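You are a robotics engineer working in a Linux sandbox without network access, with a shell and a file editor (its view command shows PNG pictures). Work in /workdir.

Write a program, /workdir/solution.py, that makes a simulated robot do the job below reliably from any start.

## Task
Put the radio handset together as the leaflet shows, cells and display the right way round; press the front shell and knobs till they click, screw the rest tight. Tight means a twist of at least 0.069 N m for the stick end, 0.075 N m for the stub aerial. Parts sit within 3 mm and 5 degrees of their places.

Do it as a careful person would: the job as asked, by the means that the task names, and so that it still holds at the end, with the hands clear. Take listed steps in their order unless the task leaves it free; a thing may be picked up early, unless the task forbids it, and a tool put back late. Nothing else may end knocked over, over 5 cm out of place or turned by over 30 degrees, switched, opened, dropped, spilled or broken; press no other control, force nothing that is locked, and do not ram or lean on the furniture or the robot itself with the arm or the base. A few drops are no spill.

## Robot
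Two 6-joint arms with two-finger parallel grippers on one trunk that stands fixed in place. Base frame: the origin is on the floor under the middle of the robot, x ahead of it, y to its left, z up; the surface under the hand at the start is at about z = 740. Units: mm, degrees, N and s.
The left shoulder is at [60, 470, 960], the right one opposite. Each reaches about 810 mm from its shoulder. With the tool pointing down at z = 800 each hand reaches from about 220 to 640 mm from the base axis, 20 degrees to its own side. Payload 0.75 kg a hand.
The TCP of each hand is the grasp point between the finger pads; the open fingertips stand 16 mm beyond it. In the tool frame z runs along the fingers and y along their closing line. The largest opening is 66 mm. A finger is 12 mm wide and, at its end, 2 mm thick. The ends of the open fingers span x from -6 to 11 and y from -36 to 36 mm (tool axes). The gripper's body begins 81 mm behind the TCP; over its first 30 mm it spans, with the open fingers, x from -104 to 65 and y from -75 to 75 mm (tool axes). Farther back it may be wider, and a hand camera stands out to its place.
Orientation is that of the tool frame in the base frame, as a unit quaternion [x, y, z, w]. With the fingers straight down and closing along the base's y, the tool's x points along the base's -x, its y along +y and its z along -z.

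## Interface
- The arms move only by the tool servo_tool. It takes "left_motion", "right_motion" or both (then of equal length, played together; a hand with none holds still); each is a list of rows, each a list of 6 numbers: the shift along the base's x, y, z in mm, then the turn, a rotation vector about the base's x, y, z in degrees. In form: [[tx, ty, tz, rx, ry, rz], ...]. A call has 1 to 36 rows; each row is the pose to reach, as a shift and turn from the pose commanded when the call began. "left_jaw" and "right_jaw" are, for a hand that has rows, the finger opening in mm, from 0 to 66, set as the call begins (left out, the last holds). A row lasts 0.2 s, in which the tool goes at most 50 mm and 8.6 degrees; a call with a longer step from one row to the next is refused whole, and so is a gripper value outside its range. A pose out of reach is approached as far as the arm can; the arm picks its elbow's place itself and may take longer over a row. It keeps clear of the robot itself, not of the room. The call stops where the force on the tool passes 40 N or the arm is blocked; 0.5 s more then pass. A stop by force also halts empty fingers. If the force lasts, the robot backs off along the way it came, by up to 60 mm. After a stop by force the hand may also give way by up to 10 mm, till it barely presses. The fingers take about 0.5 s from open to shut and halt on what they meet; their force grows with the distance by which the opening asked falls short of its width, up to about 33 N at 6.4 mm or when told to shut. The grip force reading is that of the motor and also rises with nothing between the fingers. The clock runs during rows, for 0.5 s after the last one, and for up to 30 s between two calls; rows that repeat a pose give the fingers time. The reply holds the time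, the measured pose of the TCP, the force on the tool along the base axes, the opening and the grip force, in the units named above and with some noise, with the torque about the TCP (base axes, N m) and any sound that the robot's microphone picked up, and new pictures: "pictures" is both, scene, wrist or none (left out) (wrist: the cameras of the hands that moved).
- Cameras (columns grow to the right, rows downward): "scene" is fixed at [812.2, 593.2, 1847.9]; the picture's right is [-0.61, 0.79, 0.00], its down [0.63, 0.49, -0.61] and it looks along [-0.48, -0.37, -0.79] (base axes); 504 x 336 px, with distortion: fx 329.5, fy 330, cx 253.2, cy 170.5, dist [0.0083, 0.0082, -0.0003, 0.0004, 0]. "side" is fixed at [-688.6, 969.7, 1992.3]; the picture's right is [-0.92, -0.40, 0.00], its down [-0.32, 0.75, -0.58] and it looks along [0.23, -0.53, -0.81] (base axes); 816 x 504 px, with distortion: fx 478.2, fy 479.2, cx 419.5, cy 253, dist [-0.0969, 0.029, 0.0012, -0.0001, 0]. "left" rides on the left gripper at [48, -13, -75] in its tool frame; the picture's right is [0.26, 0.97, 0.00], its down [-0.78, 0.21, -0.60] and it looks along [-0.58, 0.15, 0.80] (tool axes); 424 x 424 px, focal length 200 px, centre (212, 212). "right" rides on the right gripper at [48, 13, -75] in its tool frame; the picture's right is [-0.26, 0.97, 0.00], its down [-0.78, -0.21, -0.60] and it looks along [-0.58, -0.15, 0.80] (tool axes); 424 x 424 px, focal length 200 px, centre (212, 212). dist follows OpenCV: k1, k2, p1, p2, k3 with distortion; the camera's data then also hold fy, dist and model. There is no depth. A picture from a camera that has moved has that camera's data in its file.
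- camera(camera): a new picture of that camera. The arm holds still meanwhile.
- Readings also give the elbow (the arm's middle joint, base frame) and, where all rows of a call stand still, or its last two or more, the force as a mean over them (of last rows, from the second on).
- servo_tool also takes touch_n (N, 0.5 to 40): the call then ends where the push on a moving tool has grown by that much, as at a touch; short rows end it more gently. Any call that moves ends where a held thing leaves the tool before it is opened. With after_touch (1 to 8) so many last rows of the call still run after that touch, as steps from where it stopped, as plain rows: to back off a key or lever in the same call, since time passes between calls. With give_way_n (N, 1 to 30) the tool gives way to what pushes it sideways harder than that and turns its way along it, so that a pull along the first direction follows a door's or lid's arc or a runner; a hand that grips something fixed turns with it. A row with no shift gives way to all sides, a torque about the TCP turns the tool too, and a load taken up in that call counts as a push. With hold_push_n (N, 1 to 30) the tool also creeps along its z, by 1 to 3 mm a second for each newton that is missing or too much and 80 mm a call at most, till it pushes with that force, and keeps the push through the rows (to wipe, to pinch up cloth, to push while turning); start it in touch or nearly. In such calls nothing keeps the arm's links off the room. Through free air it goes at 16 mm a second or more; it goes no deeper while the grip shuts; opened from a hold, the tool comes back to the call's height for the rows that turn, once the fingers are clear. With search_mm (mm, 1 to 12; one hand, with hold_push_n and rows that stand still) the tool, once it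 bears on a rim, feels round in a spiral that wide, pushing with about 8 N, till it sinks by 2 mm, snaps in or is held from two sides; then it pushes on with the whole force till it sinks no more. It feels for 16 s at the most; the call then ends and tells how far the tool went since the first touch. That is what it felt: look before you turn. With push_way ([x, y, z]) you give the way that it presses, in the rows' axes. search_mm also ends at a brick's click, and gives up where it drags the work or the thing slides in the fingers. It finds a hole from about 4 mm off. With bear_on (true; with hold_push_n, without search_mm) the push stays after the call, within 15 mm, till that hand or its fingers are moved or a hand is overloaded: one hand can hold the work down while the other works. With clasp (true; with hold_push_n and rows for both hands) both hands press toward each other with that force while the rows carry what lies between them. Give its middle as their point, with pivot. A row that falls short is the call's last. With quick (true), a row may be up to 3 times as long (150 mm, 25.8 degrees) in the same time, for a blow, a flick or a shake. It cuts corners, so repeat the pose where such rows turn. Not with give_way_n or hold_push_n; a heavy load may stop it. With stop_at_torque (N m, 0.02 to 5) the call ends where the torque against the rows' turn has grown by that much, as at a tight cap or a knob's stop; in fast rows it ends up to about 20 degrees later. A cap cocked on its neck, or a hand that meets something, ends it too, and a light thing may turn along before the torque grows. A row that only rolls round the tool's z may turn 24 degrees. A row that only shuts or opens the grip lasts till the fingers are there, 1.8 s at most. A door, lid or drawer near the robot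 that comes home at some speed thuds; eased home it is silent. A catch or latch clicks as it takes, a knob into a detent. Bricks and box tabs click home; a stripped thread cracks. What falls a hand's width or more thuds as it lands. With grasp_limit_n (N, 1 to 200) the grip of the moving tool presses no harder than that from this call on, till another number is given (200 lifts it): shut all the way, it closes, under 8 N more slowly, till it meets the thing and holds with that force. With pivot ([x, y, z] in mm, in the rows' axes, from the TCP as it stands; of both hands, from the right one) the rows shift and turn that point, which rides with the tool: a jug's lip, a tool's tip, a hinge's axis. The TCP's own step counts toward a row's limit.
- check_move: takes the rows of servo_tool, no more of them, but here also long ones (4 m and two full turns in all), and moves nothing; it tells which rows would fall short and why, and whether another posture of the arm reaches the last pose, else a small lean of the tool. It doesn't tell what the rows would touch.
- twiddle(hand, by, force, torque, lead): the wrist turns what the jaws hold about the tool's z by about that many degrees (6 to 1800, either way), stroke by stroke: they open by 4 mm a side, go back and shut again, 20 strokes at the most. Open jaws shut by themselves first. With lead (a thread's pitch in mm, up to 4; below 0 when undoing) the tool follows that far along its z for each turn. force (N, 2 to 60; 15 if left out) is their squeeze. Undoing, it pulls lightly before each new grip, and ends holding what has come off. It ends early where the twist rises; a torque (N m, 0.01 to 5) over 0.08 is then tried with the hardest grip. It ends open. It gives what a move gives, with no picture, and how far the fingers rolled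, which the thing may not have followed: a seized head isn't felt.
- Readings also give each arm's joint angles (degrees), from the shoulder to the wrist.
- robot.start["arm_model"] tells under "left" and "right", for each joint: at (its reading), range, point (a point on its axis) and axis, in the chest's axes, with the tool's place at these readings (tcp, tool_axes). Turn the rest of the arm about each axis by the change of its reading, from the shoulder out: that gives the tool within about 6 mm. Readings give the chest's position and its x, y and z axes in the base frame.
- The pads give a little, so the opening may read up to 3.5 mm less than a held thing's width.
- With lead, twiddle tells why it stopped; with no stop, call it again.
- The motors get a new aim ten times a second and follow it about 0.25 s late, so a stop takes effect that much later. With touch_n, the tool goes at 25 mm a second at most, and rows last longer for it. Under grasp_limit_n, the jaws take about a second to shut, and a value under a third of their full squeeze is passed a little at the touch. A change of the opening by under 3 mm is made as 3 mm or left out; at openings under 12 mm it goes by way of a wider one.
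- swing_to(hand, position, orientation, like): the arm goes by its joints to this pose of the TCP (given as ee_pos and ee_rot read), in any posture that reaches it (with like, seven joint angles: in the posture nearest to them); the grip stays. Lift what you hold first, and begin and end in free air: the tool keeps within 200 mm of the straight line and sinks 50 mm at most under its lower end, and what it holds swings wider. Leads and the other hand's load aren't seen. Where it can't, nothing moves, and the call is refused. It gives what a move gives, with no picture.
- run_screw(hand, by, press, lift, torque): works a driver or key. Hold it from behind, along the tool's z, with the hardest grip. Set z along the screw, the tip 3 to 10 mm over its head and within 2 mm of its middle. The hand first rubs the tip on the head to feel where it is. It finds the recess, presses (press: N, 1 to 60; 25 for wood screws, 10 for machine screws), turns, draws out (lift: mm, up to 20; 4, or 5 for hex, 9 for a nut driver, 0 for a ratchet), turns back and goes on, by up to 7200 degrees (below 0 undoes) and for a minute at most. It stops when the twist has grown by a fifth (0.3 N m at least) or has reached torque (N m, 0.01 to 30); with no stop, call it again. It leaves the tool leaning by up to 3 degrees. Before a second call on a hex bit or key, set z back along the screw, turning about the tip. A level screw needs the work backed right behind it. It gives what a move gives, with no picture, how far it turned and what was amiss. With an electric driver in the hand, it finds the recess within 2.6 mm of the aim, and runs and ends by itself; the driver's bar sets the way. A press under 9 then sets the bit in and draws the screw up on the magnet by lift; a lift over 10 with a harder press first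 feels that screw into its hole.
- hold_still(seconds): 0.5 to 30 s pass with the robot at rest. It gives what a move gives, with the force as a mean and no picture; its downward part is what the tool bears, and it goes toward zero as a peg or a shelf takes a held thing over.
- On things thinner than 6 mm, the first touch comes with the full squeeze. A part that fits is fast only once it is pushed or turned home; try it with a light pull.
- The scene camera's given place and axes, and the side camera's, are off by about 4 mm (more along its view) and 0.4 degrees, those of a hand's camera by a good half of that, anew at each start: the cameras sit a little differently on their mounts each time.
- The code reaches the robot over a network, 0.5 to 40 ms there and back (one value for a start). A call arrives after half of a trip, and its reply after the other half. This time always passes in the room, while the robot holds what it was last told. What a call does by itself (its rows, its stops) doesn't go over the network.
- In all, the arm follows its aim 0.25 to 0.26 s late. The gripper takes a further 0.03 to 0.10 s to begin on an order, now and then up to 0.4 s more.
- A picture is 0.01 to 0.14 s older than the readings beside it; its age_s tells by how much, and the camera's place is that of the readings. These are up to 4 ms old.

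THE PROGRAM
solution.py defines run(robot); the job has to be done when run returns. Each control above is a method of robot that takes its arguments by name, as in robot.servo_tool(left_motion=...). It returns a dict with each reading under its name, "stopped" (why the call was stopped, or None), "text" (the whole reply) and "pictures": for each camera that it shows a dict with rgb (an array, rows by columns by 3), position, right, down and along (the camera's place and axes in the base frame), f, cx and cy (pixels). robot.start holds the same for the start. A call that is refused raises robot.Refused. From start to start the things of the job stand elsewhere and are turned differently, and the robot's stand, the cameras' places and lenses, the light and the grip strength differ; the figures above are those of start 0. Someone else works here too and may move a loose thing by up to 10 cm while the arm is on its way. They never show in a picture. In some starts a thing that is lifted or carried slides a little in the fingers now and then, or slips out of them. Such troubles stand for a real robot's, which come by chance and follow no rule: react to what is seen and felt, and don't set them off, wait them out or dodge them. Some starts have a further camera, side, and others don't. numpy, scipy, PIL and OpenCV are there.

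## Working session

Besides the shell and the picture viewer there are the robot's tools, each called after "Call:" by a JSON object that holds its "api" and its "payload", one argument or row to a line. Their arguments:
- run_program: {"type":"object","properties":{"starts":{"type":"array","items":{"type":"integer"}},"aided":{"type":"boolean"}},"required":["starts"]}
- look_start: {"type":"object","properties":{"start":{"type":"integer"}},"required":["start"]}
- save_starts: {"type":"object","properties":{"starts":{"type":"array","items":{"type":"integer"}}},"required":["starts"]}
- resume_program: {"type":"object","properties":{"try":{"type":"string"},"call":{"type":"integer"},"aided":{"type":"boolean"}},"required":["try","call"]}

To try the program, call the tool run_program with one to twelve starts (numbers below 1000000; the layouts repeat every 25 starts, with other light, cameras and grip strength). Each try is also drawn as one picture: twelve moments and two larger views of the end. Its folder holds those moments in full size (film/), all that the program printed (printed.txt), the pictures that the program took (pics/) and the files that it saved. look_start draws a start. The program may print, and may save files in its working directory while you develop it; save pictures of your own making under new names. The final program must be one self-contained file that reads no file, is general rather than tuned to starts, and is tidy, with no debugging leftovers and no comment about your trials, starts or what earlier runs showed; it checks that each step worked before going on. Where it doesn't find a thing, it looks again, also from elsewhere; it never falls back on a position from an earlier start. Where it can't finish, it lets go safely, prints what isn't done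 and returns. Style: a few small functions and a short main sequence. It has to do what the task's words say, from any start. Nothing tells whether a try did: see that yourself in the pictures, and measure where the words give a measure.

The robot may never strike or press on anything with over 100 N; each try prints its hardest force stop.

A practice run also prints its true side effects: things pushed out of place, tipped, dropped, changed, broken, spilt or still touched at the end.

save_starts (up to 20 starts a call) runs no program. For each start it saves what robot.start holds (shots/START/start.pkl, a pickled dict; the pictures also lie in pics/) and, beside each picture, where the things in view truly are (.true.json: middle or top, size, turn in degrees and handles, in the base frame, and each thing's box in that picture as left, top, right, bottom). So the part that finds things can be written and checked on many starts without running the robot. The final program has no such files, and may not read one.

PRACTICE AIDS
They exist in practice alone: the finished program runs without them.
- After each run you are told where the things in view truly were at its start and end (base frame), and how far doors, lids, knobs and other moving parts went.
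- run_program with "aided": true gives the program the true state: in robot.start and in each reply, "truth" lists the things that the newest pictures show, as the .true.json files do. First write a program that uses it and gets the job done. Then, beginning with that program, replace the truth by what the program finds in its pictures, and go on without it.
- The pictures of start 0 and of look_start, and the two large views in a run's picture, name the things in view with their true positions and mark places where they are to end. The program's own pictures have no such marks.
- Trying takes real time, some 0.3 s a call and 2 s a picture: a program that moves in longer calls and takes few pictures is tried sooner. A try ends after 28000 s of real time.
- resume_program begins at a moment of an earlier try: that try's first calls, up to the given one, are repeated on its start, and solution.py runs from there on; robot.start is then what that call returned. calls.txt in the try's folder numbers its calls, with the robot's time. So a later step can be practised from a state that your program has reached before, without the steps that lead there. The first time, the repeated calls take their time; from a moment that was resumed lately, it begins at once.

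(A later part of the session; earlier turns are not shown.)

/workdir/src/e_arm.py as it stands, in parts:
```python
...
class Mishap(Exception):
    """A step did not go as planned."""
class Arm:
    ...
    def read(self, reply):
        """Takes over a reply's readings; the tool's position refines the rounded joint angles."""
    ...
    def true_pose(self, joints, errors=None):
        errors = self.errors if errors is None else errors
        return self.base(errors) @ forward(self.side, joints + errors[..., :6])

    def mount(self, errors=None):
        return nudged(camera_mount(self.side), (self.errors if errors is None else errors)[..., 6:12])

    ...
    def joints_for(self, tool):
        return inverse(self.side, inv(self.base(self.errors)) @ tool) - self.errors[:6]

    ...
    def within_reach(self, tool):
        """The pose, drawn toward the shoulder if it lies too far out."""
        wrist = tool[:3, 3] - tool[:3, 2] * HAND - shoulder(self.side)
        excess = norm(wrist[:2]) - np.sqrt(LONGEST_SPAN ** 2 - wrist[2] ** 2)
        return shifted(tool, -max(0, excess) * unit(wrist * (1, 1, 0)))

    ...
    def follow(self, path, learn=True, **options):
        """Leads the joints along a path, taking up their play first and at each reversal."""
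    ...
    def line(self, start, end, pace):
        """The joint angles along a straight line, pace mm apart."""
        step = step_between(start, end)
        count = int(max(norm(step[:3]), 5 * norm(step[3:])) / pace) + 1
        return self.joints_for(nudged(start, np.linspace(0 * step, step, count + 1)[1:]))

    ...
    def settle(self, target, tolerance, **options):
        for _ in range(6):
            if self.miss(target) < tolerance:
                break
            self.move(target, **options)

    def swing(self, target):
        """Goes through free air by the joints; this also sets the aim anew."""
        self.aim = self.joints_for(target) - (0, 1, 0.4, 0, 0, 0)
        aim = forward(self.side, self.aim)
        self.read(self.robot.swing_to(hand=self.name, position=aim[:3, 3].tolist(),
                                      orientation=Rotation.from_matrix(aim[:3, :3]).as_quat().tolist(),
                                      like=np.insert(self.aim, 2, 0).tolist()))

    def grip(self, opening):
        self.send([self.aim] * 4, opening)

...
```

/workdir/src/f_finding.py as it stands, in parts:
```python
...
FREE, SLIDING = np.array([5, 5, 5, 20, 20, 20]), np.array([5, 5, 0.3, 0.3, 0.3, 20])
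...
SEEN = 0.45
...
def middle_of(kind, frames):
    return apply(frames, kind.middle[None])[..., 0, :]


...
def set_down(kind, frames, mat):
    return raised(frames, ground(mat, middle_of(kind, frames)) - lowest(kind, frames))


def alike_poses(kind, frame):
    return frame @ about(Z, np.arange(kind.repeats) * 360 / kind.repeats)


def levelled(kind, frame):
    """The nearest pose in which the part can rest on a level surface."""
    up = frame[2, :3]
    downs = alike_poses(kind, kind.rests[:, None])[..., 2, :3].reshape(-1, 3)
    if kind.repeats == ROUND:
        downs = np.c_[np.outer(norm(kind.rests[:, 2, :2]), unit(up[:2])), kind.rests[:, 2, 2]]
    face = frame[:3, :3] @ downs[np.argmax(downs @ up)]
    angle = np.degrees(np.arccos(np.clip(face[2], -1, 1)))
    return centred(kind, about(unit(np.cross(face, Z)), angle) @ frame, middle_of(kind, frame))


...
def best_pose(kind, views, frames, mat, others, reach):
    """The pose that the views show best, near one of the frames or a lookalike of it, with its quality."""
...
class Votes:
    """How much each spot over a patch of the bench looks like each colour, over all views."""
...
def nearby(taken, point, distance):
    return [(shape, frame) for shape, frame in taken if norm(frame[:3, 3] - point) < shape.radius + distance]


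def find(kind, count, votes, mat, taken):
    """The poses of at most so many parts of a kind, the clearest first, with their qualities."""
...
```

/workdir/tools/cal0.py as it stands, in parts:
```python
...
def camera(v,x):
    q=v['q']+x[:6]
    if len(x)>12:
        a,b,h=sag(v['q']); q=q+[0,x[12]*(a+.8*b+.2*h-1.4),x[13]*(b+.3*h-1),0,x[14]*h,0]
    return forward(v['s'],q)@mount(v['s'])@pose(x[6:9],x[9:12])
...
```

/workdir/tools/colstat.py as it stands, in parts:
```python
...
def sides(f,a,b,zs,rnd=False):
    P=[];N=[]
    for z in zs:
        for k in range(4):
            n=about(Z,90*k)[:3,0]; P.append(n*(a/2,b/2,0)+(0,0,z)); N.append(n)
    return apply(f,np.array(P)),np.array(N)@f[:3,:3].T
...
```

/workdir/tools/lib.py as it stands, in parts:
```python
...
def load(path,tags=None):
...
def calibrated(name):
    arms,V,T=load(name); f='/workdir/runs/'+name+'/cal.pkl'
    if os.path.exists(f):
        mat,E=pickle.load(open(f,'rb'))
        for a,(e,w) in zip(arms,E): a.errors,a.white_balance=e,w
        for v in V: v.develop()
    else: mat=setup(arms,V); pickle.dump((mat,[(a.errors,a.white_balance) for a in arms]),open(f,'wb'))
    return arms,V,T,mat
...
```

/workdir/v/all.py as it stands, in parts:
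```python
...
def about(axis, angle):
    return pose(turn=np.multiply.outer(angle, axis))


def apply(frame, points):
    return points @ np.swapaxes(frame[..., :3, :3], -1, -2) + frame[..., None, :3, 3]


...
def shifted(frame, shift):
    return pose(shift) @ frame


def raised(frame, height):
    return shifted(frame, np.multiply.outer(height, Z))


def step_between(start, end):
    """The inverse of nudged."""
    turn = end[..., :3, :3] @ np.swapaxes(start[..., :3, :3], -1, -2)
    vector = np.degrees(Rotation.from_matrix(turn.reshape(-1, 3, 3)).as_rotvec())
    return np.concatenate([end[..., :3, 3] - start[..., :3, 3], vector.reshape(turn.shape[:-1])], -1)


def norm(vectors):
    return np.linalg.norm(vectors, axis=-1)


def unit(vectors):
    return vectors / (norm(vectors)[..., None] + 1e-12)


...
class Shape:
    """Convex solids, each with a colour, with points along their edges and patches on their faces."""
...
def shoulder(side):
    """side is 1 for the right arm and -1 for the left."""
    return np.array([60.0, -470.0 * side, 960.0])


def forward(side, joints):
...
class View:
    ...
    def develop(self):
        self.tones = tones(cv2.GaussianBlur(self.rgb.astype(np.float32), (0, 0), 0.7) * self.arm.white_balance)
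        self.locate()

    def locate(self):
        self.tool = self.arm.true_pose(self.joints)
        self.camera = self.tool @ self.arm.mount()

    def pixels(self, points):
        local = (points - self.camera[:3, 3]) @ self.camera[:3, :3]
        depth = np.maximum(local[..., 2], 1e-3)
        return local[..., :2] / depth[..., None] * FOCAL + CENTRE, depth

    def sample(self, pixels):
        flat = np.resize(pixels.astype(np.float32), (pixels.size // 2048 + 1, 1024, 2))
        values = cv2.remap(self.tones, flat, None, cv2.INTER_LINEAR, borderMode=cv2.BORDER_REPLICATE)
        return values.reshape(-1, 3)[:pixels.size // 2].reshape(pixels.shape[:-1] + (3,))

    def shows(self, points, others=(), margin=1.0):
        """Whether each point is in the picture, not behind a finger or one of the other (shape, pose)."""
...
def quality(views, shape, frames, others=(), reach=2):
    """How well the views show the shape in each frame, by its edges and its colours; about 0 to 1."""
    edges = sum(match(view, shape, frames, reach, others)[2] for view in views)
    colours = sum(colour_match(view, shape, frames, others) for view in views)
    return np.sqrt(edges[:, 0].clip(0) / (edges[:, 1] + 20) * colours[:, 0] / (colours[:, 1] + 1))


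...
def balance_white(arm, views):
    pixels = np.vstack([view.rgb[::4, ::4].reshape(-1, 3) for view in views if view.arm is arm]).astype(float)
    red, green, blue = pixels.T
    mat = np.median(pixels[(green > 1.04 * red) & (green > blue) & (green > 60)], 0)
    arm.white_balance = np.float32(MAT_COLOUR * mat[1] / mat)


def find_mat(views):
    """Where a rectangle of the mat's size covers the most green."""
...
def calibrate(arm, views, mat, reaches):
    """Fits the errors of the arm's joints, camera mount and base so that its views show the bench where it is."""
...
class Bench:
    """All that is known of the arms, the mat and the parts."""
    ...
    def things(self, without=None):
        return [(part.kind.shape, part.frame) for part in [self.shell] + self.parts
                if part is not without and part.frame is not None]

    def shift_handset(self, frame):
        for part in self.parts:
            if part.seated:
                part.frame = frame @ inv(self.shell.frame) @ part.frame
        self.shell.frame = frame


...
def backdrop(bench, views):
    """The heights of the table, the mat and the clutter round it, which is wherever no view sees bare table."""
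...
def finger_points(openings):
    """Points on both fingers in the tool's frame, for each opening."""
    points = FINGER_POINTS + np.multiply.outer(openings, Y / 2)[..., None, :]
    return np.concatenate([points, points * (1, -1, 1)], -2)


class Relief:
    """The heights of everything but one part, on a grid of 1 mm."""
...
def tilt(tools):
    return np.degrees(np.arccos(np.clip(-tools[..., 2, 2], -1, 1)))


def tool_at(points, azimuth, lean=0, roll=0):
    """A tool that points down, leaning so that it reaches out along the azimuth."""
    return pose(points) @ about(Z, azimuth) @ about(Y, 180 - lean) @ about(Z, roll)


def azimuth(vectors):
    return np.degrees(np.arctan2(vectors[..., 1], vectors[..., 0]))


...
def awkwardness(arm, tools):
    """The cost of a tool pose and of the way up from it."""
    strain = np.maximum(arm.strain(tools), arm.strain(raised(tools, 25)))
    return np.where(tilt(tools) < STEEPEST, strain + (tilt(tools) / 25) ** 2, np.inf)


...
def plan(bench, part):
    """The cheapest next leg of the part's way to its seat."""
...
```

View /workdir/start0/pics/000_scene.png

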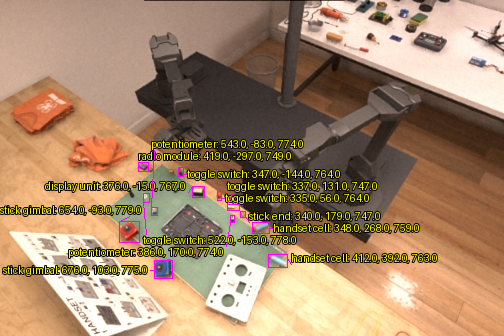

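```bash
cd /workdir && cat tools/rig.py solution.py; ls runs runs/019* runs/019*/film | head -60; head -c 1500 runs/019*/calls.txt; python - <<'E'
import json,glob
d=json.load(open(sorted(glob.glob('shots/0/pics/*.true.json'))[0]))
for t in d['things'][:20]: print({k:v for k,v in t.items() if k!='box'})
E
```

```text
from lib import *
import lib
DOWN=about(Y,180)
def toolpose(p,az=0,tilt=0,roll=0): return pose(p)@about(Z,az)@about(Y,180-tilt)@about(Z,roll)
def azim(a,p): d=np.array(p)-shoulder(a.side); return np.degrees(np.arctan2(d[1],d[0]))
def tip(T,depth=0): return T@pose((-3.3,0,-15.8+depth))
class Rec:
    """records all calls"""
    def __init__(s,r): s.r=r; s.start=r.start; s.log=[]; s.Refused=r.Refused
    def __getattr__(s,n):
        def f(**k):
            x=getattr(s.r,n)(**k); s.log.append((n,k,x)); return x
        return f
def rig(robot):
    st=int(os.getcwd().split('start')[-1].split('_')[0]); run=[d for d in sorted(glob.glob(f'/workdir/runs/*_start{st}')) if os.path.exists(d+'/cal.pkl')][-1]
    mat,E=pickle.load(open(run+'/cal.pkl','rb')); R=Rec(robot); arms=[Arm(R,h) for h in('right','left')]
    for a,(e,w) in zip(arms,E): a.errors,a.white_balance=e,w
    T=load(run.split('/')[-1])[2]
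    return R,arms,mat,T
def st(a,t='',target=None):
    r=a.reply; h=a.name
    print(t,(a.tool@pose((3.3,0,15.8)))[:3,3].round(1) if target is None else step_between(target,a.tool).round(2),'F',r[h+'_contact_force'],'w',a.opening,r[h+'_gripper_force'],r['stopped'] or '',r.get('sound') or '')
VIEWS=[]
def snap(a,tag=''):
    v=a.look(); v.tag=tag; VIEWS.append(v); return v
def save(R):
    pickle.dump([(v.arm.name,v.joints,v.opening,v.rgb,v.tag,v.arm.errors,v.arm.white_balance) for v in VIEWS],open('views.pkl','wb'))
    pickle.dump([(n,k,{q:y for q,y in x.items() if q!='pictures'}) for n,k,x in R.log],open('calls.pkl','wb'))
def views(run):
    out=[]; arms={}
    for h,j,o,rgb,tag,e,w in pickle.load(open(glob.glob(f'/workdir/runs/{run}*')[0]+'/views.pkl','rb')):
        a=arms.setdefault(h,Arm.__new__(Arm)); a.name=h; a.side=1 if h=='right' else -1; a.errors=e; a.white_balance=w; a.joints=j; a.opening=o
        v=View(a,rgb); v.tag=tag; out.append(v)
    return out
def find(T,name,k=0): return [t for t in T if name in t['name']][k]
import sys; sys.path.insert(0,'/workdir/tools')
from rig import *
def run(robot):
    R,(a,b),mat,T=rig(robot); m=mat[:3,3]
    b.swing(toolpose((300,470,1000)))
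    c=np.array([579.3,-303.6,754+49])
    a.grip(18); a.swing(toolpose(c+(0,0,80),20))
    for d in(4,12):
      for x in (-9,-7,-5,-3,0,8,10,12,14):
        G=toolpose(c,20)@pose((-x,0,-15.8+d)); a.move(G); a.settle(G,.8); a.grip(0); l=apply(inv(a.tool),c[None])[0]; print('x',x,l.round(1),a.opening,end='; '); a.grip(18)
      snap(a); print()
    a.move(shifted(G,(0,0,80))); a.swing(toolpose((450,-330,950))); snap(a)
    b.grip(12); G=tip(toolpose(m+(-68.5,47,6),90)); b.swing(shifted(G,(0,0,90))); b.move(shifted(G,(0,0,16))); b.settle(shifted(G,(0,0,16)),.8); b.move(G,pace=4); st(b,'at',G); b.grip(0); st(b,'shut')
    b.move(shifted(G,(0,0,15)),pace=4); b.move(shifted(G,(0,0,80))); snap(b)
    G=shifted(G,(-60,500,-14)); b.move(shifted(G,(0,0,94)),pace=25); snap(b); b.move(shifted(G,(0,0,20))); b.move(G,pace=4); st(b,'down',G); b.grip(12); b.move(shifted(G,(0,0,120))); snap(b)
    b.swing(toolpose(G[:3,3]+(30,-40,180),0,0,0)); snap(b)
    save(R)
runs:
003_start2
004_start0
005_start0
006_start2
007_start2
008_start23
009_start2
010_start2
011_start100
011_start101
011_start102
011_start103
011_start104
011_start105
011_start106
011_start107
011_start108
011_start109
011_start110
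011_start111
012_start23
013_start23
014_start100
015_start100
016_start100
017_start23
018_start23
019_start23

runs/019_start23:
calls.pkl
calls.txt
film
film.png
pics
printed.txt
solution.py
views.pkl

runs/019_start23/film:
00_0s.png
01_16s.png
02_28s.png
03_45s.png
04_63s.png
05_75s.png
06_92s.png
07_105s.png
08_124s.png
09_147s.png
10_165s.png
11_185s.png
1 2.5 s swing_to
2 4.0 s servo_tool
3 5.4 s swing_to
4 7.5 s servo_tool
5 8.7 s servo_tool
6 9.8 s servo_tool
7 10.9 s servo_tool
8 12.1 s servo_tool
9 13.2 s servo_tool
10 14.8 s servo_tool
11 16.3 s servo_tool
12 17.4 s servo_tool
13 18.6 s servo_tool
14 19.7 s servo_tool
15 21.3 s servo_tool
16 22.6 s servo_tool
17 23.7 s servo_tool
18 24.9 s servo_tool
19 26.0 s servo_tool
20 27.2 s servo_tool
21 28.3 s servo_tool
22 29.5 s servo_tool
23 31.0 s servo_tool
24 32.5 s servo_tool
25 33.7 s servo_tool
26 34.8 s servo_tool
27 36.0 s servo_tool
28 37.1 s servo_tool
29 38.3 s servo_tool
30 39.4 s servo_tool
31 41.0 s servo_tool
32 42.5 s servo_tool
33 43.6 s servo_tool
34 44.8 s servo_tool
35 45.9 s servo_tool
36 47.1 s servo_tool
37 48.2 s servo_tool
38 49.4 s servo_tool
39 50.9 s servo_tool
40 53.3 s servo_tool
41 54.4 s servo_tool
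42 55.6 s servo_tool
43 56.9 s servo_tool
44 58.9 s servo_tool
45 60.2 s servo_tool
46 61.3 s servo_tool
47 62.9 s servo_tool
48 64.8 s servo_tool
49 66.0 s servo_tool
50 67.5 s servo_tool
51 69.5 s servo_tool
52 70.6 s servo_tool
53 71.8 s servo_tool
54 72.9 s servo_tool
55 74.1 s servo_tool
56 75.2 s servo_tool
57 76.3 s servo_tool
58 77.9 s servo_tool
59 79.8 s servo_tool
60 79.9 s camera
61 81.2 s servo_tool
62 82.4 s servo_tool
63 83.5 s servo_tool
64 84.7 s servo_tool
65 85.8 s servo_tool
66 86.9 s servo_tool
67 88.5 s servo_tool
68 90.0 s servo_tool
69 91.2 s servo_tool
70 92.3 s servo_tool
71 93.4 s servo_tool
72 94.6 s servo_tool
73 95.7 s s{'name': 'handset cell', 'centre': [412.0, 392.0, 763.0], 'size': [65.0, 18.0, 18.0], 'yaw': -80.0, 'tilt': 22, 'foot_top_z': [751.0, 775.0]}
{'name': 'handset cell', 'centre': [348.0, 268.0, 759.0], 'size': [65.0, 18.0, 18.0], 'yaw': -20.0, 'tilt': 21, 'foot_top_z': [739.0, 779.0]}
{'name': 'radio module', 'centre': [419.0, -297.0, 749.0], 'size': [32.0, 24.0, 19.0], 'yaw': 97.0, 'tilt': 0, 'foot_top_z': [740.0, 759.0]}
{'name': 'display unit', 'centre': [376.0, -15.0, 767.0], 'size': [40.0, 28.0, 27.0], 'yaw': -57.0, 'tilt': 0, 'foot_top_z': [754.0, 781.0]}
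{'name': 'toggle switch', 'centre': [335.0, 56.0, 764.0], 'size': [14.0, 14.0, 47.0], 'yaw': 92.0, 'tilt': 0, 'foot_top_z': [740.0, 787.0]}
{'name': 'toggle switch', 'centre': [337.0, 131.0, 747.0], 'size': [14.0, 14.0, 47.0], 'yaw': -147.0, 'tilt': 90, 'foot_top_z': [740.0, 754.0]}
{'name': 'toggle switch', 'centre': [347.0, -144.0, 764.0], 'size': [14.0, 14.0, 47.0], 'yaw': 133.0, 'tilt': 0, 'foot_top_z': [740.0, 787.0]}
{'name': 'toggle switch', 'centre': [522.0, -153.0, 778.0], 'size': [14.0, 14.0, 47.0], 'yaw': 70.0, 'tilt': 0, 'foot_top_z': [754.0, 801.0]}
{'name': 'potentiometer', 'centre': [386.0, 170.0, 774.0], 'size': [14.0, 14.0, 39.0], 'yaw': 128.0, 'tilt': 0, 'foot_top_z': [754.0, 793.0]}
{'name': 'stick gimbal', 'centre': [654.0, -93.0, 779.0], 'size': [50.0, 50.0, 49.0], 'yaw': 172.0, 'tilt': 0, 'foot_top_z': [754.0, 803.0]}
{'name': 'potentiometer', 'centre': [543.0, -83.0, 774.0], 'size': [14.0, 14.0, 39.0], 'yaw': -120.0, 'tilt': 0, 'foot_top_z': [754.0, 793.0]}
{'name': 'stick gimbal', 'centre': [676.0, 103.0, 775.0], 'size': [50.0, 50.0, 49.0], 'yaw': 45.0, 'tilt': 18, 'foot_top_z': [740.0, 809.0]}
{'name': 'trim knob', 'centre': [425.0, -95.0, 761.0], 'size': [16.0, 16.0, 14.0], 'yaw': -6.0, 'tilt': 0, 'foot_top_z': [754.0, 768.0]}
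{'name': 'stick end', 'centre': [369.0, -176.0, 761.0], 'size': [14.0, 14.0, 18.0], 'yaw': -165.0, 'tilt': 90, 'foot_top_z': [753.0, 769.0]}
{'name': 'trim knob', 'centre': [411.0, -255.0, 747.0], 'size': [16.0, 16.0, 14.0], 'yaw': -178.0, 'tilt': 0, 'foot_top_z': [740.0, 754.0]}
{'name': 'stick end', 'centre': [340.0, 179.0, 747.0], 'size': [14.0, 14.0, 18.0], 'yaw': 165.0, 'tilt': 90, 'foot_top_z': [739.0, 755.0]}
```

```bash
cd /workdir && python - <<'E'
import pickle
for run in ('017_start23','018_start23','019_start23','016_start100'):
    try: L=pickle.load(open(f'runs/{run}/calls.pkl','rb'))
    except Exception as e: print(run,e); continue
    print(run,len(L),set(k for _,_,x in L for k in x))
    for n,k,x in L:
        if x.get('stopped'): print(x['text'][:900]); break
print(L[3][2]['text'])
E
cat > tools/t9.py <<'E'
from dry import *
# stick end faces: centre vs ring
rows=[]
for n in ALL:
    arms,V,T,mat=calibrated(n); V=[v for v in V if v.tag=='survey']
    if not os.path.exists('/workdir/runs/'+n+'/found.pkl'): continue
    for k,f in pickle.load(open('/workdir/runs/'+n+'/found.pkl','rb')):
        if k!='stick end': continue
        s=''
        for z,sg in ((0,-1),(17.6,1)):
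            c=apply(f,np.array([[0,0,z]]))[0]; ring=apply(f,rod(0,8.5,(z,),sides=8)[1]); o=[]
            for v in V:
                cs=sg*f[:3,2]@unit(v.camera[:3,3]-c); d=v.pixels(c)[1]
                if cs>.3 and v.shows(c[None])[0] and d<330:
                    o.append((cs/d*200,np.median(v.sample(v.pixels(ring)[0])[:,0])-v.sample(v.pixels(c[None])[0])[0,0]))
            o.sort(reverse=True); s+=' | '+' '.join('%.1f:%+.2f'%t for t in o[:4])
        print(n[-3:],'%.1f'%f[2,2],s)
E
cd tools && python t9.py
```

```text
017_start23 [Errno 2] No such file or directory: 'runs/017_start23/calls.pkl'
018_start23 111 {'right_ee_pos', 'taken', 'right_contact_force', 'text', 'right_elbow', "left joints allow a turn about the tool's z of", 'chest position', 'left_contact_force', "right joints allow a turn about the tool's z of", 'chest axes', 'right_mean force', 'left_gripper_force', 'left_wrist_torque', 'right_joint angles', 'left_gripper_width', 'right_ee_rot', 'left_ee_pos', 'right_gripper_width', 'left_elbow', 'right_wrist_torque', 'stopped', 'left_ee_rot', 'left_mean force', 'left_joint angles', 'stopped in row 4 (right hand)', 'right_gripper_force', 'time_s'}
time_s: 106.7
left_ee_pos: [300.5, 467.1, 1003.9]
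left_ee_rot: [0.0, 0.999, -0.031, 0.018]
left_contact_force: [-0.4, -0.4, -0.2]
left_mean force: [0.52, 0.12, -0.34]
left_wrist_torque: [0.0, -0.03, -0.03]
left_gripper_width: 65.9
left_gripper_force: 0.1
left_joint angles: [-2.3, -22.7, 0.0, 123.6, 3.8, 77.3, -3.1]
left_elbow: [-1.0, 467.8, 1259.8]
right_ee_pos: [503.5, -305.6, 845.7]
right_ee_rot: [-0.164, 0.986, 0.008, 0.004]
right_contact_force: [1.7, 0.9, -1.3]
right_mean force: [-0.66, 0.17, -0.92]
right_wrist_torque: [-0.03, 0.12, 0.0]
right_gripper_width: 0.0
right_gripper_force: 26.7
right_joint angles: [20.0, 31.1, 0.0, 86.9, 0.9, 61.4, 0.6]
right_elbow: [254.1, -399.9, 1186.1]
right joints allow a turn about the tool's z of: [170.0, -170.0]
chest position: [0.0, 0.0, 959.8]
chest axes: [[1.0, 0.0, 0.0001], [0.0, 1.0, 0.0], [-0.0001, 0.0, 1.0]]
stopped in row 4 (right hand): the
019_start23 137 {'right_ee_pos', 'taken', 'right_contact_force', 'text', 'right_elbow', "left joints allow a turn about the tool's z of", 'chest position', 'left_contact_force', "right joints allow a turn about the tool's z of", 'chest axes', 'right_mean force', 'left_gripper_force', 'left_wrist_torque', 'right_joint angles', 'left_gripper_width', 'right_ee_rot', 'left_ee_pos', 'right_gripper_width', 'left_elbow', 'right_wrist_torque', 'stopped', 'left_ee_rot', 'left_mean force', 'left_joint angles', 'right_gripper_force', 'time_s'}
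016_start100 [Errno 2] No such file or directory: 'runs/016_start100/calls.pkl'
time_s: 7.5
left_ee_pos: [301.6, 466.9, 1001.1]
left_ee_rot: [0.0, 0.999, -0.031, 0.011]
left_contact_force: [3.0, 0.0, 0.3]
left_wrist_torque: [0.02, 0.08, 0.01]
left_gripper_width: 65.9
left_gripper_force: 0.0
left_joint angles: [-2.1, -21.9, 0.0, 123.4, 3.6, 77.4, -3.0]
left_elbow: [4.0, 467.9, 1260.9]
right_ee_pos: [570.0, -306.7, 813.6]
right_ee_rot: [-0.166, 0.986, 0.007, 0.008]
right_contact_force: [1.1, 0.2, 1.1]
right_wrist_torque: [-0.03, 0.05, 0.01]
right_gripper_width: 18.5
right_gripper_force: 0.1
right_joint angles: [17.5, 45.3, 0.0, 67.3, 0.8, 66.4, -2.0]
right_elbow: [303.2, -393.0, 1129.0]
right joints allow a turn about the tool's z of: [170.0, -170.0]
chest position: [0.0, 0.0, 959.8]
chest axes: [[1.0, 0.0, 0.0], [0.0, 1.0, 0.0], [0.0, 0.0, 1.0]]
100 0.0  |  | 0.5:+0.22 0.3:+0.15 0.2:+0.23
100 0.0  | 0.4:+0.11 0.4:+0.17 0.3:+0.14 0.2:+0.20 | 
101 0.0  | 0.4:+0.06 | 0.5:+0.35 0.4:+0.24
101 0.0  | 0.3:+0.18 | 
102 0.0  |  | 
102 1.0  |  | 0.7:+0.96 0.6:+0.68 0.5:+0.35 0.5:+0.15
103 0.0  | 0.5:+0.03 0.5:+0.60 0.5:+0.77 0.3:+0.44 | 
103 0.0  | 0.3:+0.13 | 
104 0.0  | 0.4:+0.13 | 0.3:-0.33
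104 0.0  | 0.4:+0.12 0.3:+0.15 0.3:+0.11 | 
105 1.0  |  | 1.0:-0.02 0.8:+0.01 0.7:+0.01 0.6:+0.01
105 -0.0  |  | 0.5:+0.22 0.4:+0.25 0.4:+0.13
106 0.0  | 0.2:+0.26 | 
106 0.0  | 0.4:+0.46 0.4:+0.36 0.4:+0.36 0.2:+0.08 | 0.2:+0.12
107 -0.0  |  | 0.5:+0.27 0.4:+0.42 0.3:+0.27
107 -1.0  | 0.7:+1.01 0.6:+0.66 0.5:+0.47 0.5:+0.53 | 
108 0.0  | 0.5:+0.41 0.5:+0.26 0.4:+0.31 0.3:+0.47 | 
108 0.0  | 0.5:+0.10 0.4:+0.20 0.3:+0.11 | 
109 -0.0  | 0.5:+0.05 0.2:+0.03 | 0.5:+0.11 0.4:+0.08
109 0.0  | 0.4:+0.18 | 0.3:+0.18
110 0.0  | 0.5:+0.09 0.3:+0.13 | 
110 -0.0  | 0.4:+0.14 | 0.4:+0.45
111 -0.0  | 0.5:+0.49 0.3:+0.37 | 0.4:+0.19 0.3:+0.16
111 0.0  |  | 0.5:+0.12 0.4:+0.07 0.3:+0.19 0.3:+0.06
```

```bash
cd /workdir && cat > src/i_watching.py <<'E'
# ---------------------------------------------------------------- moving about and looking

# Where the right arm looks from (the left mirrors it): position, azimuth off its own line, lean and roll.
SURVEY = [(400, -400, 930, 0, 0, 0), (380, -400, 920, -60, 20, -150), (580, -130, 940, 0, 30, -150),
          (470, -90, 920, 0, 10, 20), (350, -340, 960, 90, 10, 100), (510, -70, 940, 60, 30, 160),
          (500, -80, 940, -60, 30, 150), (550, -260, 940, -90, 30, 160), (480, -370, 940, -60, 30, 140),
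          (600, -360, 920, -60, 30, 150)]
SURVEY_OF_SITE = [(450, -620, 980, 0, 10, 120), (330, -560, 1000, 0, 0, 0)]
CLEAREST_FIRST = [FRONT, *GIMBALS, CELL, DISPLAY, RADIO, AERIAL, *TOGGLES, KNOB, POT, STICK_END]
HANDSET_BULK = Shape([box(GREY, (150, 190), (0, 18))] + SHELL_SOLIDS[-3:], 10)
PARTS_AREA = np.array([(-196, -450), (210, 450)])
NO_LOAD = np.empty((0, 3))


def parked(arm):
    return tool_at((300, -470 * arm.side, 1000), 0)


def travel(bench, arm, target, relief, load=NO_LOAD, **options):
    """Goes to the target just over everything on the way; load is points in the tool's frame."""
    for other in bench.arms:
        if other is not arm and abs(other.tool[1, 3]) < 380:
            travel(bench, other, parked(other), relief)
    points = np.vstack([finger_points(max(arm.opening, options.get('opening', 0))), BODY_POINTS, load])
    for level in min(arm.tool[2, 3], target[2, 3]) + np.arange(0, 260, 10):
        ends = [end if end[2, 3] >= level else arm.within_reach(raised(end, level - end[2, 3]))
                for end in (arm.tool, target)]
        across = np.linspace(*arm.joints_for(np.array(ends)), 40)
        if relief.gap(apply(arm.true_pose(across), points)).min() > 12:
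            break
    steps = step_between(*forward(arm.side, np.array([across[:-1], across[1:]])))
    count = int(max(norm(steps[:, :3]).sum() / (24 if len(load) else 36), norm(steps[:, 3:]).sum() / 6)) + 2
    arm.follow(np.vstack([arm.line(arm.tool, ends[0], 20), np.linspace(across[0], across[-1], count)[1:],
                          arm.line(ends[1], target, 20)]), learn=False, **options)


def survey(bench):
    """Pictures of the whole bench from both hands."""
    views = []
    for arm in bench.arms:
        arm.swing(parked(arm))
    for arm in bench.arms:
        for x, y, z, off, lean, roll in SURVEY + SURVEY_OF_SITE * (arm is bench.left):
            point = np.array([x, y * arm.side, z])
            arm.swing(tool_at(point, azimuth(point - shoulder(arm.side)) + off * arm.side, lean, roll * arm.side))
            views.append(arm.look())
        arm.swing(parked(arm))
    return views


def get_bearings(bench, views):
    """Finds the mat, and calibrates the arms and their cameras against it."""
    for arm in bench.arms:
        balance_white(arm, views)
    for view in views:
        view.develop()
    bench.mat = find_mat(views)
    for reaches in ((70, 50, 35, 24, 16, 10), (10, 6, 4, 3, 2, 2, 2)):
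        for arm in bench.arms:
            calibrate(arm, [view for view in views if view.arm is arm], bench.mat, reaches)
        drift = np.mean([arm.errors[12:15] for arm in bench.arms], 0) * (1, 1, 0)
        bench.mat = shifted(bench.mat, -drift)
        for arm in bench.arms:
            arm.errors[12:15] -= drift
        for view in views:
            view.locate()
    bench.shell.frame = bench.mat


def take_stock(bench, views):
    """Finds all loose parts, and the clutter round them."""
    loose = [part for part in bench.parts if not part.seated]
    votes, taken = Votes(views, *bench.mat[:2, 3] + PARTS_AREA), [(HANDSET_BULK, bench.shell.frame)]
    for kind in CLEAREST_FIRST:
        parts = [part for part in loose if part.kind is kind]
        frames = [frame for frame, _ in find(kind, len(parts), votes, bench.mat, taken)] if parts else []
        taken += [(kind.shape, frame) for frame in frames]
        for part, frame in itertools.zip_longest(parts, frames):
            part.frame = frame
    bench.backdrop = backdrop(bench, views)


def viewpoints(arm, point, distance, relief):
    """Tool poses from which the arm's camera has the point well in sight."""
    way = azimuth(point - shoulder(arm.side))
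    tools = np.array([tool_at((0, 0, 0), way + off, lean, roll)
                      for off, lean in [(0, 0)] + list(itertools.product(range(-90, 91, 45), (15, 30, 45)))
                      for roll in range(-180, 180, 30)])
    sight = apply(tools @ arm.mount(), distance * unit(np.array([[0, -0.35, 1]])))[:, 0]
    tools = shifted(tools, point - sight)
    tools = tools[awkwardness(arm, tools) < 4]
    return tools[relief.gap(apply(tools, np.vstack([finger_points(WIDE_OPEN), BODY_POINTS]))) > 15]


def look_around(bench, point, distance, count):
    """Views of a point from different sides."""
    relief, views = Relief(bench), []
    arm, tools = max(((arm, viewpoints(arm, point, distance, relief)) for arm in bench.arms), key=lambda v: len(v[1]))
    eyes = (tools @ arm.mount())[:, :3, 3]
    for _ in range(min(count, len(tools))):
        apart = np.min([norm(eyes - view.camera[:3, 3]) for view in views] + [np.full(len(eyes), distance)], 0)
        best = np.argmax(apart - abs(arm.joints_for(tools) - arm.joints).max(-1) / 4)
        travel(bench, arm, tools[best], relief, opening=WIDE_OPEN)
        views.append(arm.look())
    return views


def seek(bench, part):
    """Looks for a part round the place where it was last, and then all over the bench."""
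    if part.frame is not None:
        point = middle_of(part.kind, set_down(part.kind, part.frame, bench.mat))
        views = look_around(bench, point, 240, 5)
        votes = Votes(views, point - 140, point + 140)
        for frame, good in find(part.kind, 1, votes, bench.mat, bench.things(part)):
            if good > SEEN:
                part.frame = frame
                return
    take_stock(bench, survey(bench))
    if part.frame is None:
        raise Mishap('not found')


def track(bench, part, view):
    """Updates a loose part's pose from a close view, or seeks it if it is not there."""
    others = nearby(bench.things(part), part.frame[:3, 3], part.kind.shape.radius + 40)
    frame, good = best_pose(part.kind, [view], part.frame[None], bench.mat, others, 8)
    if good > SEEN:
        part.frame = frame
    else:
        seek(bench, part)


E
cat > src/j_handling.py <<'E'
# ---------------------------------------------------------------- handling parts

def load_points(part, held):
    return apply(held, np.vstack([part.kind.shape.corners, part.kind.shape.patches[0][::4]]))


def backed_off(tool, distance):
    """The tool moved upward in the plane of its pads."""
    return shifted(tool, distance * unit(Z - tool[2, 1] * tool[:3, 1]))


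def hover_pose(arm, tool, relief):
    """The lowest pose over the given one from which the wide-open gripper is clear of everything."""
    poses = raised(tool, np.arange(30, 150, 10))
    gaps = relief.gap(apply(poses, np.vstack([finger_points(WIDE_OPEN), BODY_POINTS])), 3)
    return arm.within_reach(poses[np.argmax(gaps > 8)])


def same_place(kind, before, after):
    shift = norm(middle_of(kind, after) - middle_of(kind, before))
    return shift < 4 and norm(step_between(alike_poses(kind, after), before)[:, 3:]).min() < 10


def approach(bench, part):
    """Plans the part's next leg and hovers over it, until a look from there bears the plan out."""
    for _ in range(5):
        leg, before = plan(bench, part), part.frame
        relief = Relief(bench)
        travel(bench, leg.arm, hover_pose(leg.arm, part.frame @ leg.grip, relief), relief, opening=WIDE_OPEN)
        joints = leg.arm.joints
        track(bench, part, leg.arm.look())
        if leg.arm.joints is joints and same_place(part.kind, before, part.frame):
            part.frame = nearest_alike(part.kind, part.frame, before)
            return leg
    raise Mishap('it does not stay in one place')


def check_grip(leg):
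    if not leg.width - 4 < leg.arm.opening < leg.width + 1.5 or leg.arm.opening < 1:
        raise Mishap(f'the fingers are {leg.arm.opening} mm apart')


def pick(bench, part, leg):
    """Grips and lifts the part, and gives its pose in the tool's frame."""
    arm, tool = leg.arm, part.frame @ leg.grip
    top = apply(part.frame, part.kind.shape.corners)[:, 2].max()
    above = backed_off(tool, np.clip(top - apply(tool, FINGERTIP * Z[None])[0, 2], 5, 15) + 5)
    arm.grip(leg.opening)
    arm.move(above)
    arm.settle(above, 1.2)
    arm.move(tool, pace=5)
    arm.settle(tool, 1.2)
    arm.grip(0)
    check_grip(leg)
    miss = step_between(leg.grip, inv(part.frame) @ arm.tool)[:3]
    held = inv(shifted(leg.grip, miss - leg.grip[:3, 1] * dot(miss, leg.grip[:3, 1])))
    arm.move(backed_off(arm.tool, 20), pace=5)
    check_grip(leg)
    return held


def let_go(arm, opening, rise=35):
    """Opens the fingers and draws them up."""
    arm.grip(opening)
    arm.move(backed_off(arm.tool, 15), pace=5, learn=False)
    arm.move(arm.within_reach(raised(arm.tool, rise - 15)))


def put_down(bench, part, leg, held):
    """Sets the part down on a free spot, and looks how it has come to rest."""
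    arm, tool = leg.arm, leg.target @ inv(held)
    travel(bench, arm, raised(tool, 15), Relief(bench, part), load_points(part, held))
    check_grip(leg)
    arm.move(raised(tool, -0.5), pace=3)
    part.frame = set_down(part.kind, levelled(part.kind, arm.tool @ held), bench.mat)
    let_go(arm, leg.opening)
    arm.move(hover_pose(arm, tool, Relief(bench)), opening=WIDE_OPEN)
    track(bench, part, arm.look())


def track_handset(bench, view, others):
    """Updates the handset's pose from a close view."""
    front = next(part for part in bench.parts if part.kind is FRONT)
    seen = front if front.seated else bench.shell
    others = others + [(part.kind.shape, part.frame) for part in bench.parts if part.seated and part is not seen]
    frames = fit([view], seen.kind.shape, seen.frame[None], SLIDING, (6, 4, 3, 2, 2), others)[0]
    bench.shift_handset(frames[0] @ inv(seen.frame) @ bench.shell.frame)


def track_in_hand(part, view, held):
    """The part's pose in the tool's frame, from a view of it between the fingers."""
    return held


def insert(bench, part, leg, held):
    """Leads the held part into the mouth of its seat; gives the tool's pose with the part right home."""
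    arm, seat = leg.arm, inv(bench.shell.frame) @ leg.target
    travel(bench, arm, raised(leg.target @ inv(held), part.entry + 12), Relief(bench, part), load_points(part, held))
    for _ in range(8):
        check_grip(leg)
        view = arm.look()
        held = track_in_hand(part, view, held)
        track_handset(bench, view, [(part.kind.shape, view.tool @ held)])
        home = bench.shell.frame @ seat @ inv(held)
        arm.move(raised(home, part.entry + 2.5), pace=4)
        arm.settle(raised(home, part.entry + 2.5), 0.7)
        arm.move(raised(home, part.entry - 4.5), pace=2, learn=False)
        if arm.tool[2, 3] - home[2, 3] < part.entry - 2.5:
            return home, held
        arm.move(raised(home, part.entry + 8), pace=4, learn=False)
    raise Mishap('it does not go into its seat')


def seat(bench, part, leg, held):
    arm = leg.arm
    home, held = insert(bench, part, leg, held)
    arm.move(raised(arm.tool, home[2, 3] - arm.tool[2, 3] - 2), pace=3, learn=False)
    part.frame, part.seated = bench.shell.frame @ part.seat, True
    let_go(arm, leg.opening)


def install(bench, part):
    while not part.seated:
        leg = approach(bench, part)
        held = pick(bench, part, leg)
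        if part is bench.shell:
            put_down(bench, part, leg, held)
            part.seated = True
        elif leg.final:
            seat(bench, part, leg, held)
        else:
            put_down(bench, part, leg, held)


def run(robot):
    bench = Bench(robot)
    views = survey(bench)
    get_bearings(bench, views)
    take_stock(bench, views)
    for part in [bench.shell] + bench.parts:
        install(bench, part)
E
python - <<'E'
import re
p='/workdir/src/f_finding.py'; s=open(p).read()
s=s.replace('''def levelled(kind, frame):''','''def nearest_alike(kind, frame, other):
    """Of the frames that leave the part looking the same, the one most like the other."""
    poses = frame @ about(Z, np.arange(0, 360, 1 if kind.repeats == ROUND else 360 / kind.repeats))
    return poses[norm(step_between(poses, other)[:, 3:]).argmin()]


def levelled(kind, frame):''')
open(p,'w').write(s)
p='/workdir/src/j_handling.py'; s=open(p).read()
s=s.replace('''def same_place(kind, before, after):
    shift = norm(middle_of(kind, after) - middle_of(kind, before))
    return shift < 4 and norm(step_between(alike_poses(kind, after), before)[:, 3:]).min() < 10
''','''def same_place(kind, before, after):
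    return norm(middle_of(kind, after) - middle_of(kind, before)) < 4 and norm(step_between(before, after)[3:]) < 10
''').replace('''        if leg.arm.joints is joints and same_place(part.kind, before, part.frame):
            part.frame = nearest_alike(part.kind, part.frame, before)
''','''        part.frame = nearest_alike(part.kind, part.frame, before)
        if leg.arm.joints is joints and same_place(part.kind, before, part.frame):
''')
open(p,'w').write(s)
E
cat > tools/harness.py <<'E'


# ================================================================ DEV HARNESS
import os, pickle, sys, time, traceback, json, copyreg
np.set_printoptions(linewidth=200, suppress=True, precision=1)
CFG = json.load(open('/workdir/v/cfg.json'))
KINDS = {k.name: k for k in CLEAREST_FIRST + [BACK]}
LOG = open('log.txt', 'w'); DEV = dict(n=0, views=[], calls=[], stack=[], part=None, t0=time.time())
def say(*a): print(f"[{DEV['n']}]", *a, file=LOG, flush=True)
class Rec:
    def __init__(s, r): s.r = r; s.start = r.start; s.Refused = r.Refused
    def __getattr__(s, n):
        def f(**k):
            x = getattr(s.r, n)(**k); DEV['n'] += 1
            DEV['calls'].append((DEV['n'], n, '/'.join(DEV['stack']), k, {q: y for q, y in x.items() if q not in ('pictures',)}))
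            if x.get('truth'): DEV['truth'] = x['truth']
            if x.get('stopped'): say('   STOP', x['stopped'][:150])
            for q in x:
                if 'sound' in q or 'hear' in q: say('   SOUND', q, x[q])
            return x
        return f
def state(b):
    return dict(arms=[{k: v for k, v in vars(a).items() if k not in ('robot', 'reply')} for a in b.arms],
                parts=[{k: v for k, v in vars(p).items() if k not in ('kind', 'seat', 'entry', 'fixing', 'torque')} for p in [b.shell] + b.parts], mat=b.mat)
def restore(b, s):
    for a, d in zip(b.arms, s['arms']): vars(a).update(d)
    for p, d in zip([b.shell] + b.parts, s['parts']): vars(p).update(d)
    b.mat = s['mat']
def brief(f): return f"{f[:3,3]} tilt {np.degrees(np.arccos(np.clip(f[2,2],-1,1))):.0f}"
def versus(part):
    key = {'front shell': 'front', 'potentiometer': 'potent', 'stick end': 'stick end', 'back shell': 'back'}.get(part.kind.name, part.kind.name.split()[-1])
    c = part.kind.shape.corners; cen = apply(part.frame, ((c.max(0) + c.min(0)) / 2)[None])[0]
    ts = [t for t in DEV.get('truth', []) if key in t['name'] and 'centre' in t]
    if not ts: return ''
    t = min(ts, key=lambda t: norm(cen - t['centre'])); return f"truth err {cen - t['centre']} tilt {t['tilt']}"
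def hook(name, before=None, after=None):
    f = globals()[name]
    def g(*a, **k):
        DEV['stack'].append(name)
        try:
            if before: before(*a, **k)
            r = f(*a, **k)
            if after: after(r, *a, **k)
            return r
        except Mishap as e:
            if not getattr(e, 'told', 0): e.told = 1; say('MISHAP', '/'.join(DEV['stack']), e); print('MISHAP', DEV['n'], DEV['part'] and DEV['part'].kind.name, DEV['stack'][-1], str(e)[:60])
            raise
        finally: DEV['stack'].pop()
    globals()[name] = g
_look = Arm.look
def look(a):
    v = _look(a); b = DEV['bench']
    DEV['views'].append(dict(n=DEV['n'], tag='/'.join(DEV['stack']), arm=a.name, joints=v.joints, opening=v.opening, png=cv2.imencode('.png', v.rgb)[1],
        part=([b.shell] + b.parts).index(DEV['part']) if DEV['part'] else -1, state=pickle.loads(pickle.dumps(state(b))), truth=DEV.get('truth'), held=DEV.get('held')))
    return v
Arm.look = look
_move = Arm.move
def move(a, target, *r, **k):
    try: _move(a, target, *r, **k)
    finally: say('    move', DEV['stack'][-1:], step_between(target, a.tool), 'F', a.reply[a.name + '_contact_force'], 'w', a.opening)
Arm.move = move
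class Done(Exception): pass
def checkpoint(b, part):
    DEV['part'] = part; i = ([b.shell] + b.parts).index(part)
    os.makedirs('ck', exist_ok=True); pickle.dump(state(b), open(f"ck/{DEV['n']}.pkl", 'wb'))
    if DEV.get('bd') is not b.backdrop: DEV['bd'] = b.backdrop; np.savez_compressed('ck/backdrop', b.backdrop)
    say(f"== part {i} {part.kind.name} real {time.time() - DEV['t0']:.0f}s cpu {time.process_time():.0f}s")
    if i > CFG.get('last', 99): raise Done
exec(open('/workdir/tools/hooks.py').read())
_run, _init = run, Bench.__init__
def init(b, robot):
    _init(b, robot); DEV['bench'] = b
    if CFG.get('resume'):
        d, n = CFG['resume']; restore(b, pickle.load(open(f'/workdir/runs/{d}/ck/{n}.pkl', 'rb'))); DEV['n'] = n
        b.backdrop = np.load(f'/workdir/runs/{d}/ck/backdrop.npz')['arr_0']
        for name in ('survey', 'get_bearings', 'take_stock'):
            def once(*a, name=name, f=globals()[name]): globals()[name] = f
            globals()[name] = once
Bench.__init__ = init
def run(robot):
    try: _run(Rec(robot))
    except Done: pass
    except Exception: say(traceback.format_exc()); print(traceback.format_exc()[-300:])
    pickle.dump((DEV['views'], DEV['calls']), open('rec.pkl', 'wb'))
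    print(f"calls {DEV['n']} real {time.time() - DEV['t0']:.0f}s cpu {time.process_time():.0f}s")
E
cat > tools/hooks.py <<'E'
for n_ in ('survey','get_bearings','look_around','travel','put_down','insert','seat','let_go','install'): hook(n_)
hook('take_stock', after=lambda r,b,v: say('stock', b.mat[:3,3], [p.kind.name for p in b.parts if p.frame is None]))
hook('approach', before=checkpoint)
hook('seek', before=lambda b,p: (say('SEEK'), print('seek', DEV['n'], p.kind.name)))
hook('plan', after=lambda L,b,p: say(f' plan {L.arm.name} cost {L.cost:.1f} final {L.final} w {L.width} open {L.opening} tilt {tilt(p.frame@L.grip):.0f}/{tilt(L.target@L.grip):.0f} from', brief(p.frame), 'to', brief(L.target)))
def _tb(b,p,v): DEV['before']=p.frame
hook('track', before=_tb, after=lambda r,b,p,v: say('  track', brief(p.frame), 'moved', step_between(DEV['before'],nearest_alike(p.kind,p.frame,DEV['before'])), 'q %.2f'%quality([v],p.kind.shape,p.frame[None],nearby(b.things(p),p.frame[:3,3],80))[0], versus(p)))
hook('pick', after=lambda r,b,p,L: DEV.update(held=r))
def _hb(b,*a): DEV['before']=b.shell.frame
hook('track_handset', before=_hb, after=lambda r,b,*a: say('  handset moved', step_between(DEV['before'],b.shell.frame)))
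hook('track_in_hand', after=lambda r,p,v,h: (say('  in hand moved', step_between(h,r)), DEV.update(held=r)))
E
cat > tools/build.py <<'E'
"""build.py [last=N] [resume=run:call] | final"""
import glob,sys,json
s=''.join(open(f).read() for f in sorted(glob.glob('/workdir/src/*.py')))
cfg={}
for a in sys.argv[1:]:
    if '=' in a:
        k,v=a.split('='); cfg[k]=[glob.glob('/workdir/runs/'+v.split(':')[0]+'*')[0].split('/')[-1],int(v.split(':')[1])] if k=='resume' else json.loads(v)
json.dump(cfg,open('/workdir/v/cfg.json','w'))
open('/workdir/solution.py','w').write(s if 'final' in sys.argv else s+open('/workdir/tools/harness.py').read())
E
python tools/build.py last=4 && python -c "import solution" ; rm -f log.txt
```

```text
(no output)
```

Call:
{"api": "run_program", "payload": {
  "starts": [23],
  "aided": true
}}

```text
start 23: the program ran to its end; ended at 336 s after 187 calls; force stops 0; side effects: none; picture: runs/020_start23/film.png
truly, at the start (base frame, mm): handset cell middle [387.0, 339.0, 749.0], turned -5.0 degrees; handset cell middle [303.0, 200.0, 761.0], turned 178.0 degrees; radio module middle [455.0, -301.0, 763.0], turned -89.0 degrees; display unit middle [495.0, -175.0, 767.0], turned 90.0 degrees; toggle switch middle [341.0, -381.0, 764.0], turned 28.0 degrees; toggle switch middle [389.0, -260.0, 778.0], turned -177.0 degrees; toggle switch middle [438.0, -140.0, 778.0], turned -126.0 degrees; toggle switch middle [525.0, -400.0, 764.0], turned -80.0 degrees; potentiometer middle [400.0, -377.0, 760.0], turned 105.0 degrees; stick gimbal middle [579.0, -304.0, 779.0], turned -74.0 degrees; potentiometer middle [404.0, -142.0, 774.0], turned 94.0 degrees; stick gimbal middle [634.0, -144.0, 772.0], turned 84.0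 degrees; trim knob middle [360.0, -259.0, 761.0], turned -90.0 degrees; stick end middle [400.0, 200.0, 761.0], turned 36.0 degrees; trim knob middle [360.0, -306.0, 761.0], turned -90.0 degrees; stick end middle [512.0, -274.0, 761.0], turned -53.0 degrees
truly, at the end (base frame, mm): handset cell middle [466.0, 537.0, 753.0], turned 179.0 degrees; handset cell middle [372.0, 539.0, 753.0], turned 179.0 degrees; radio module middle [418.0, 471.0, 753.0], turned -1.0 degrees; display unit middle [419.0, 507.0, 757.0], turned 179.0 degrees; toggle switch middle [341.0, -381.0, 764.0], turned 28.0 degrees; toggle switch middle [389.0, -260.0, 778.0], turned -177.0 degrees; toggle switch middle [438.0, -140.0, 778.0], turned -126.0 degrees; toggle switch middle [525.0, -400.0, 764.0], turned -80.0 degrees; potentiometer middle [400.0, -377.0, 760.0], turned 105.0 degrees; stick gimbal middle [579.0, -304.0, 779.0], turned -74.0 degrees; potentiometer middle [404.0, -142.0, 774.0], turned 94.0 degrees; stick gimbal middle [635.0, -144.0, 772.0], turned 84.0 degrees; trim knob middle [360.0, -259.0, 761.0], turned -90.0 degrees; stick end middle [401.0, 202.0, 761.0], turned 35.0 degrees; trim knob middle [360.0, -306.0, 761.0], turned -90.0 degrees; handset front shell middle [522.0, 268.0, 773.0], turned 102.0 degrees
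calls 187 real 248s cpu 33s
```

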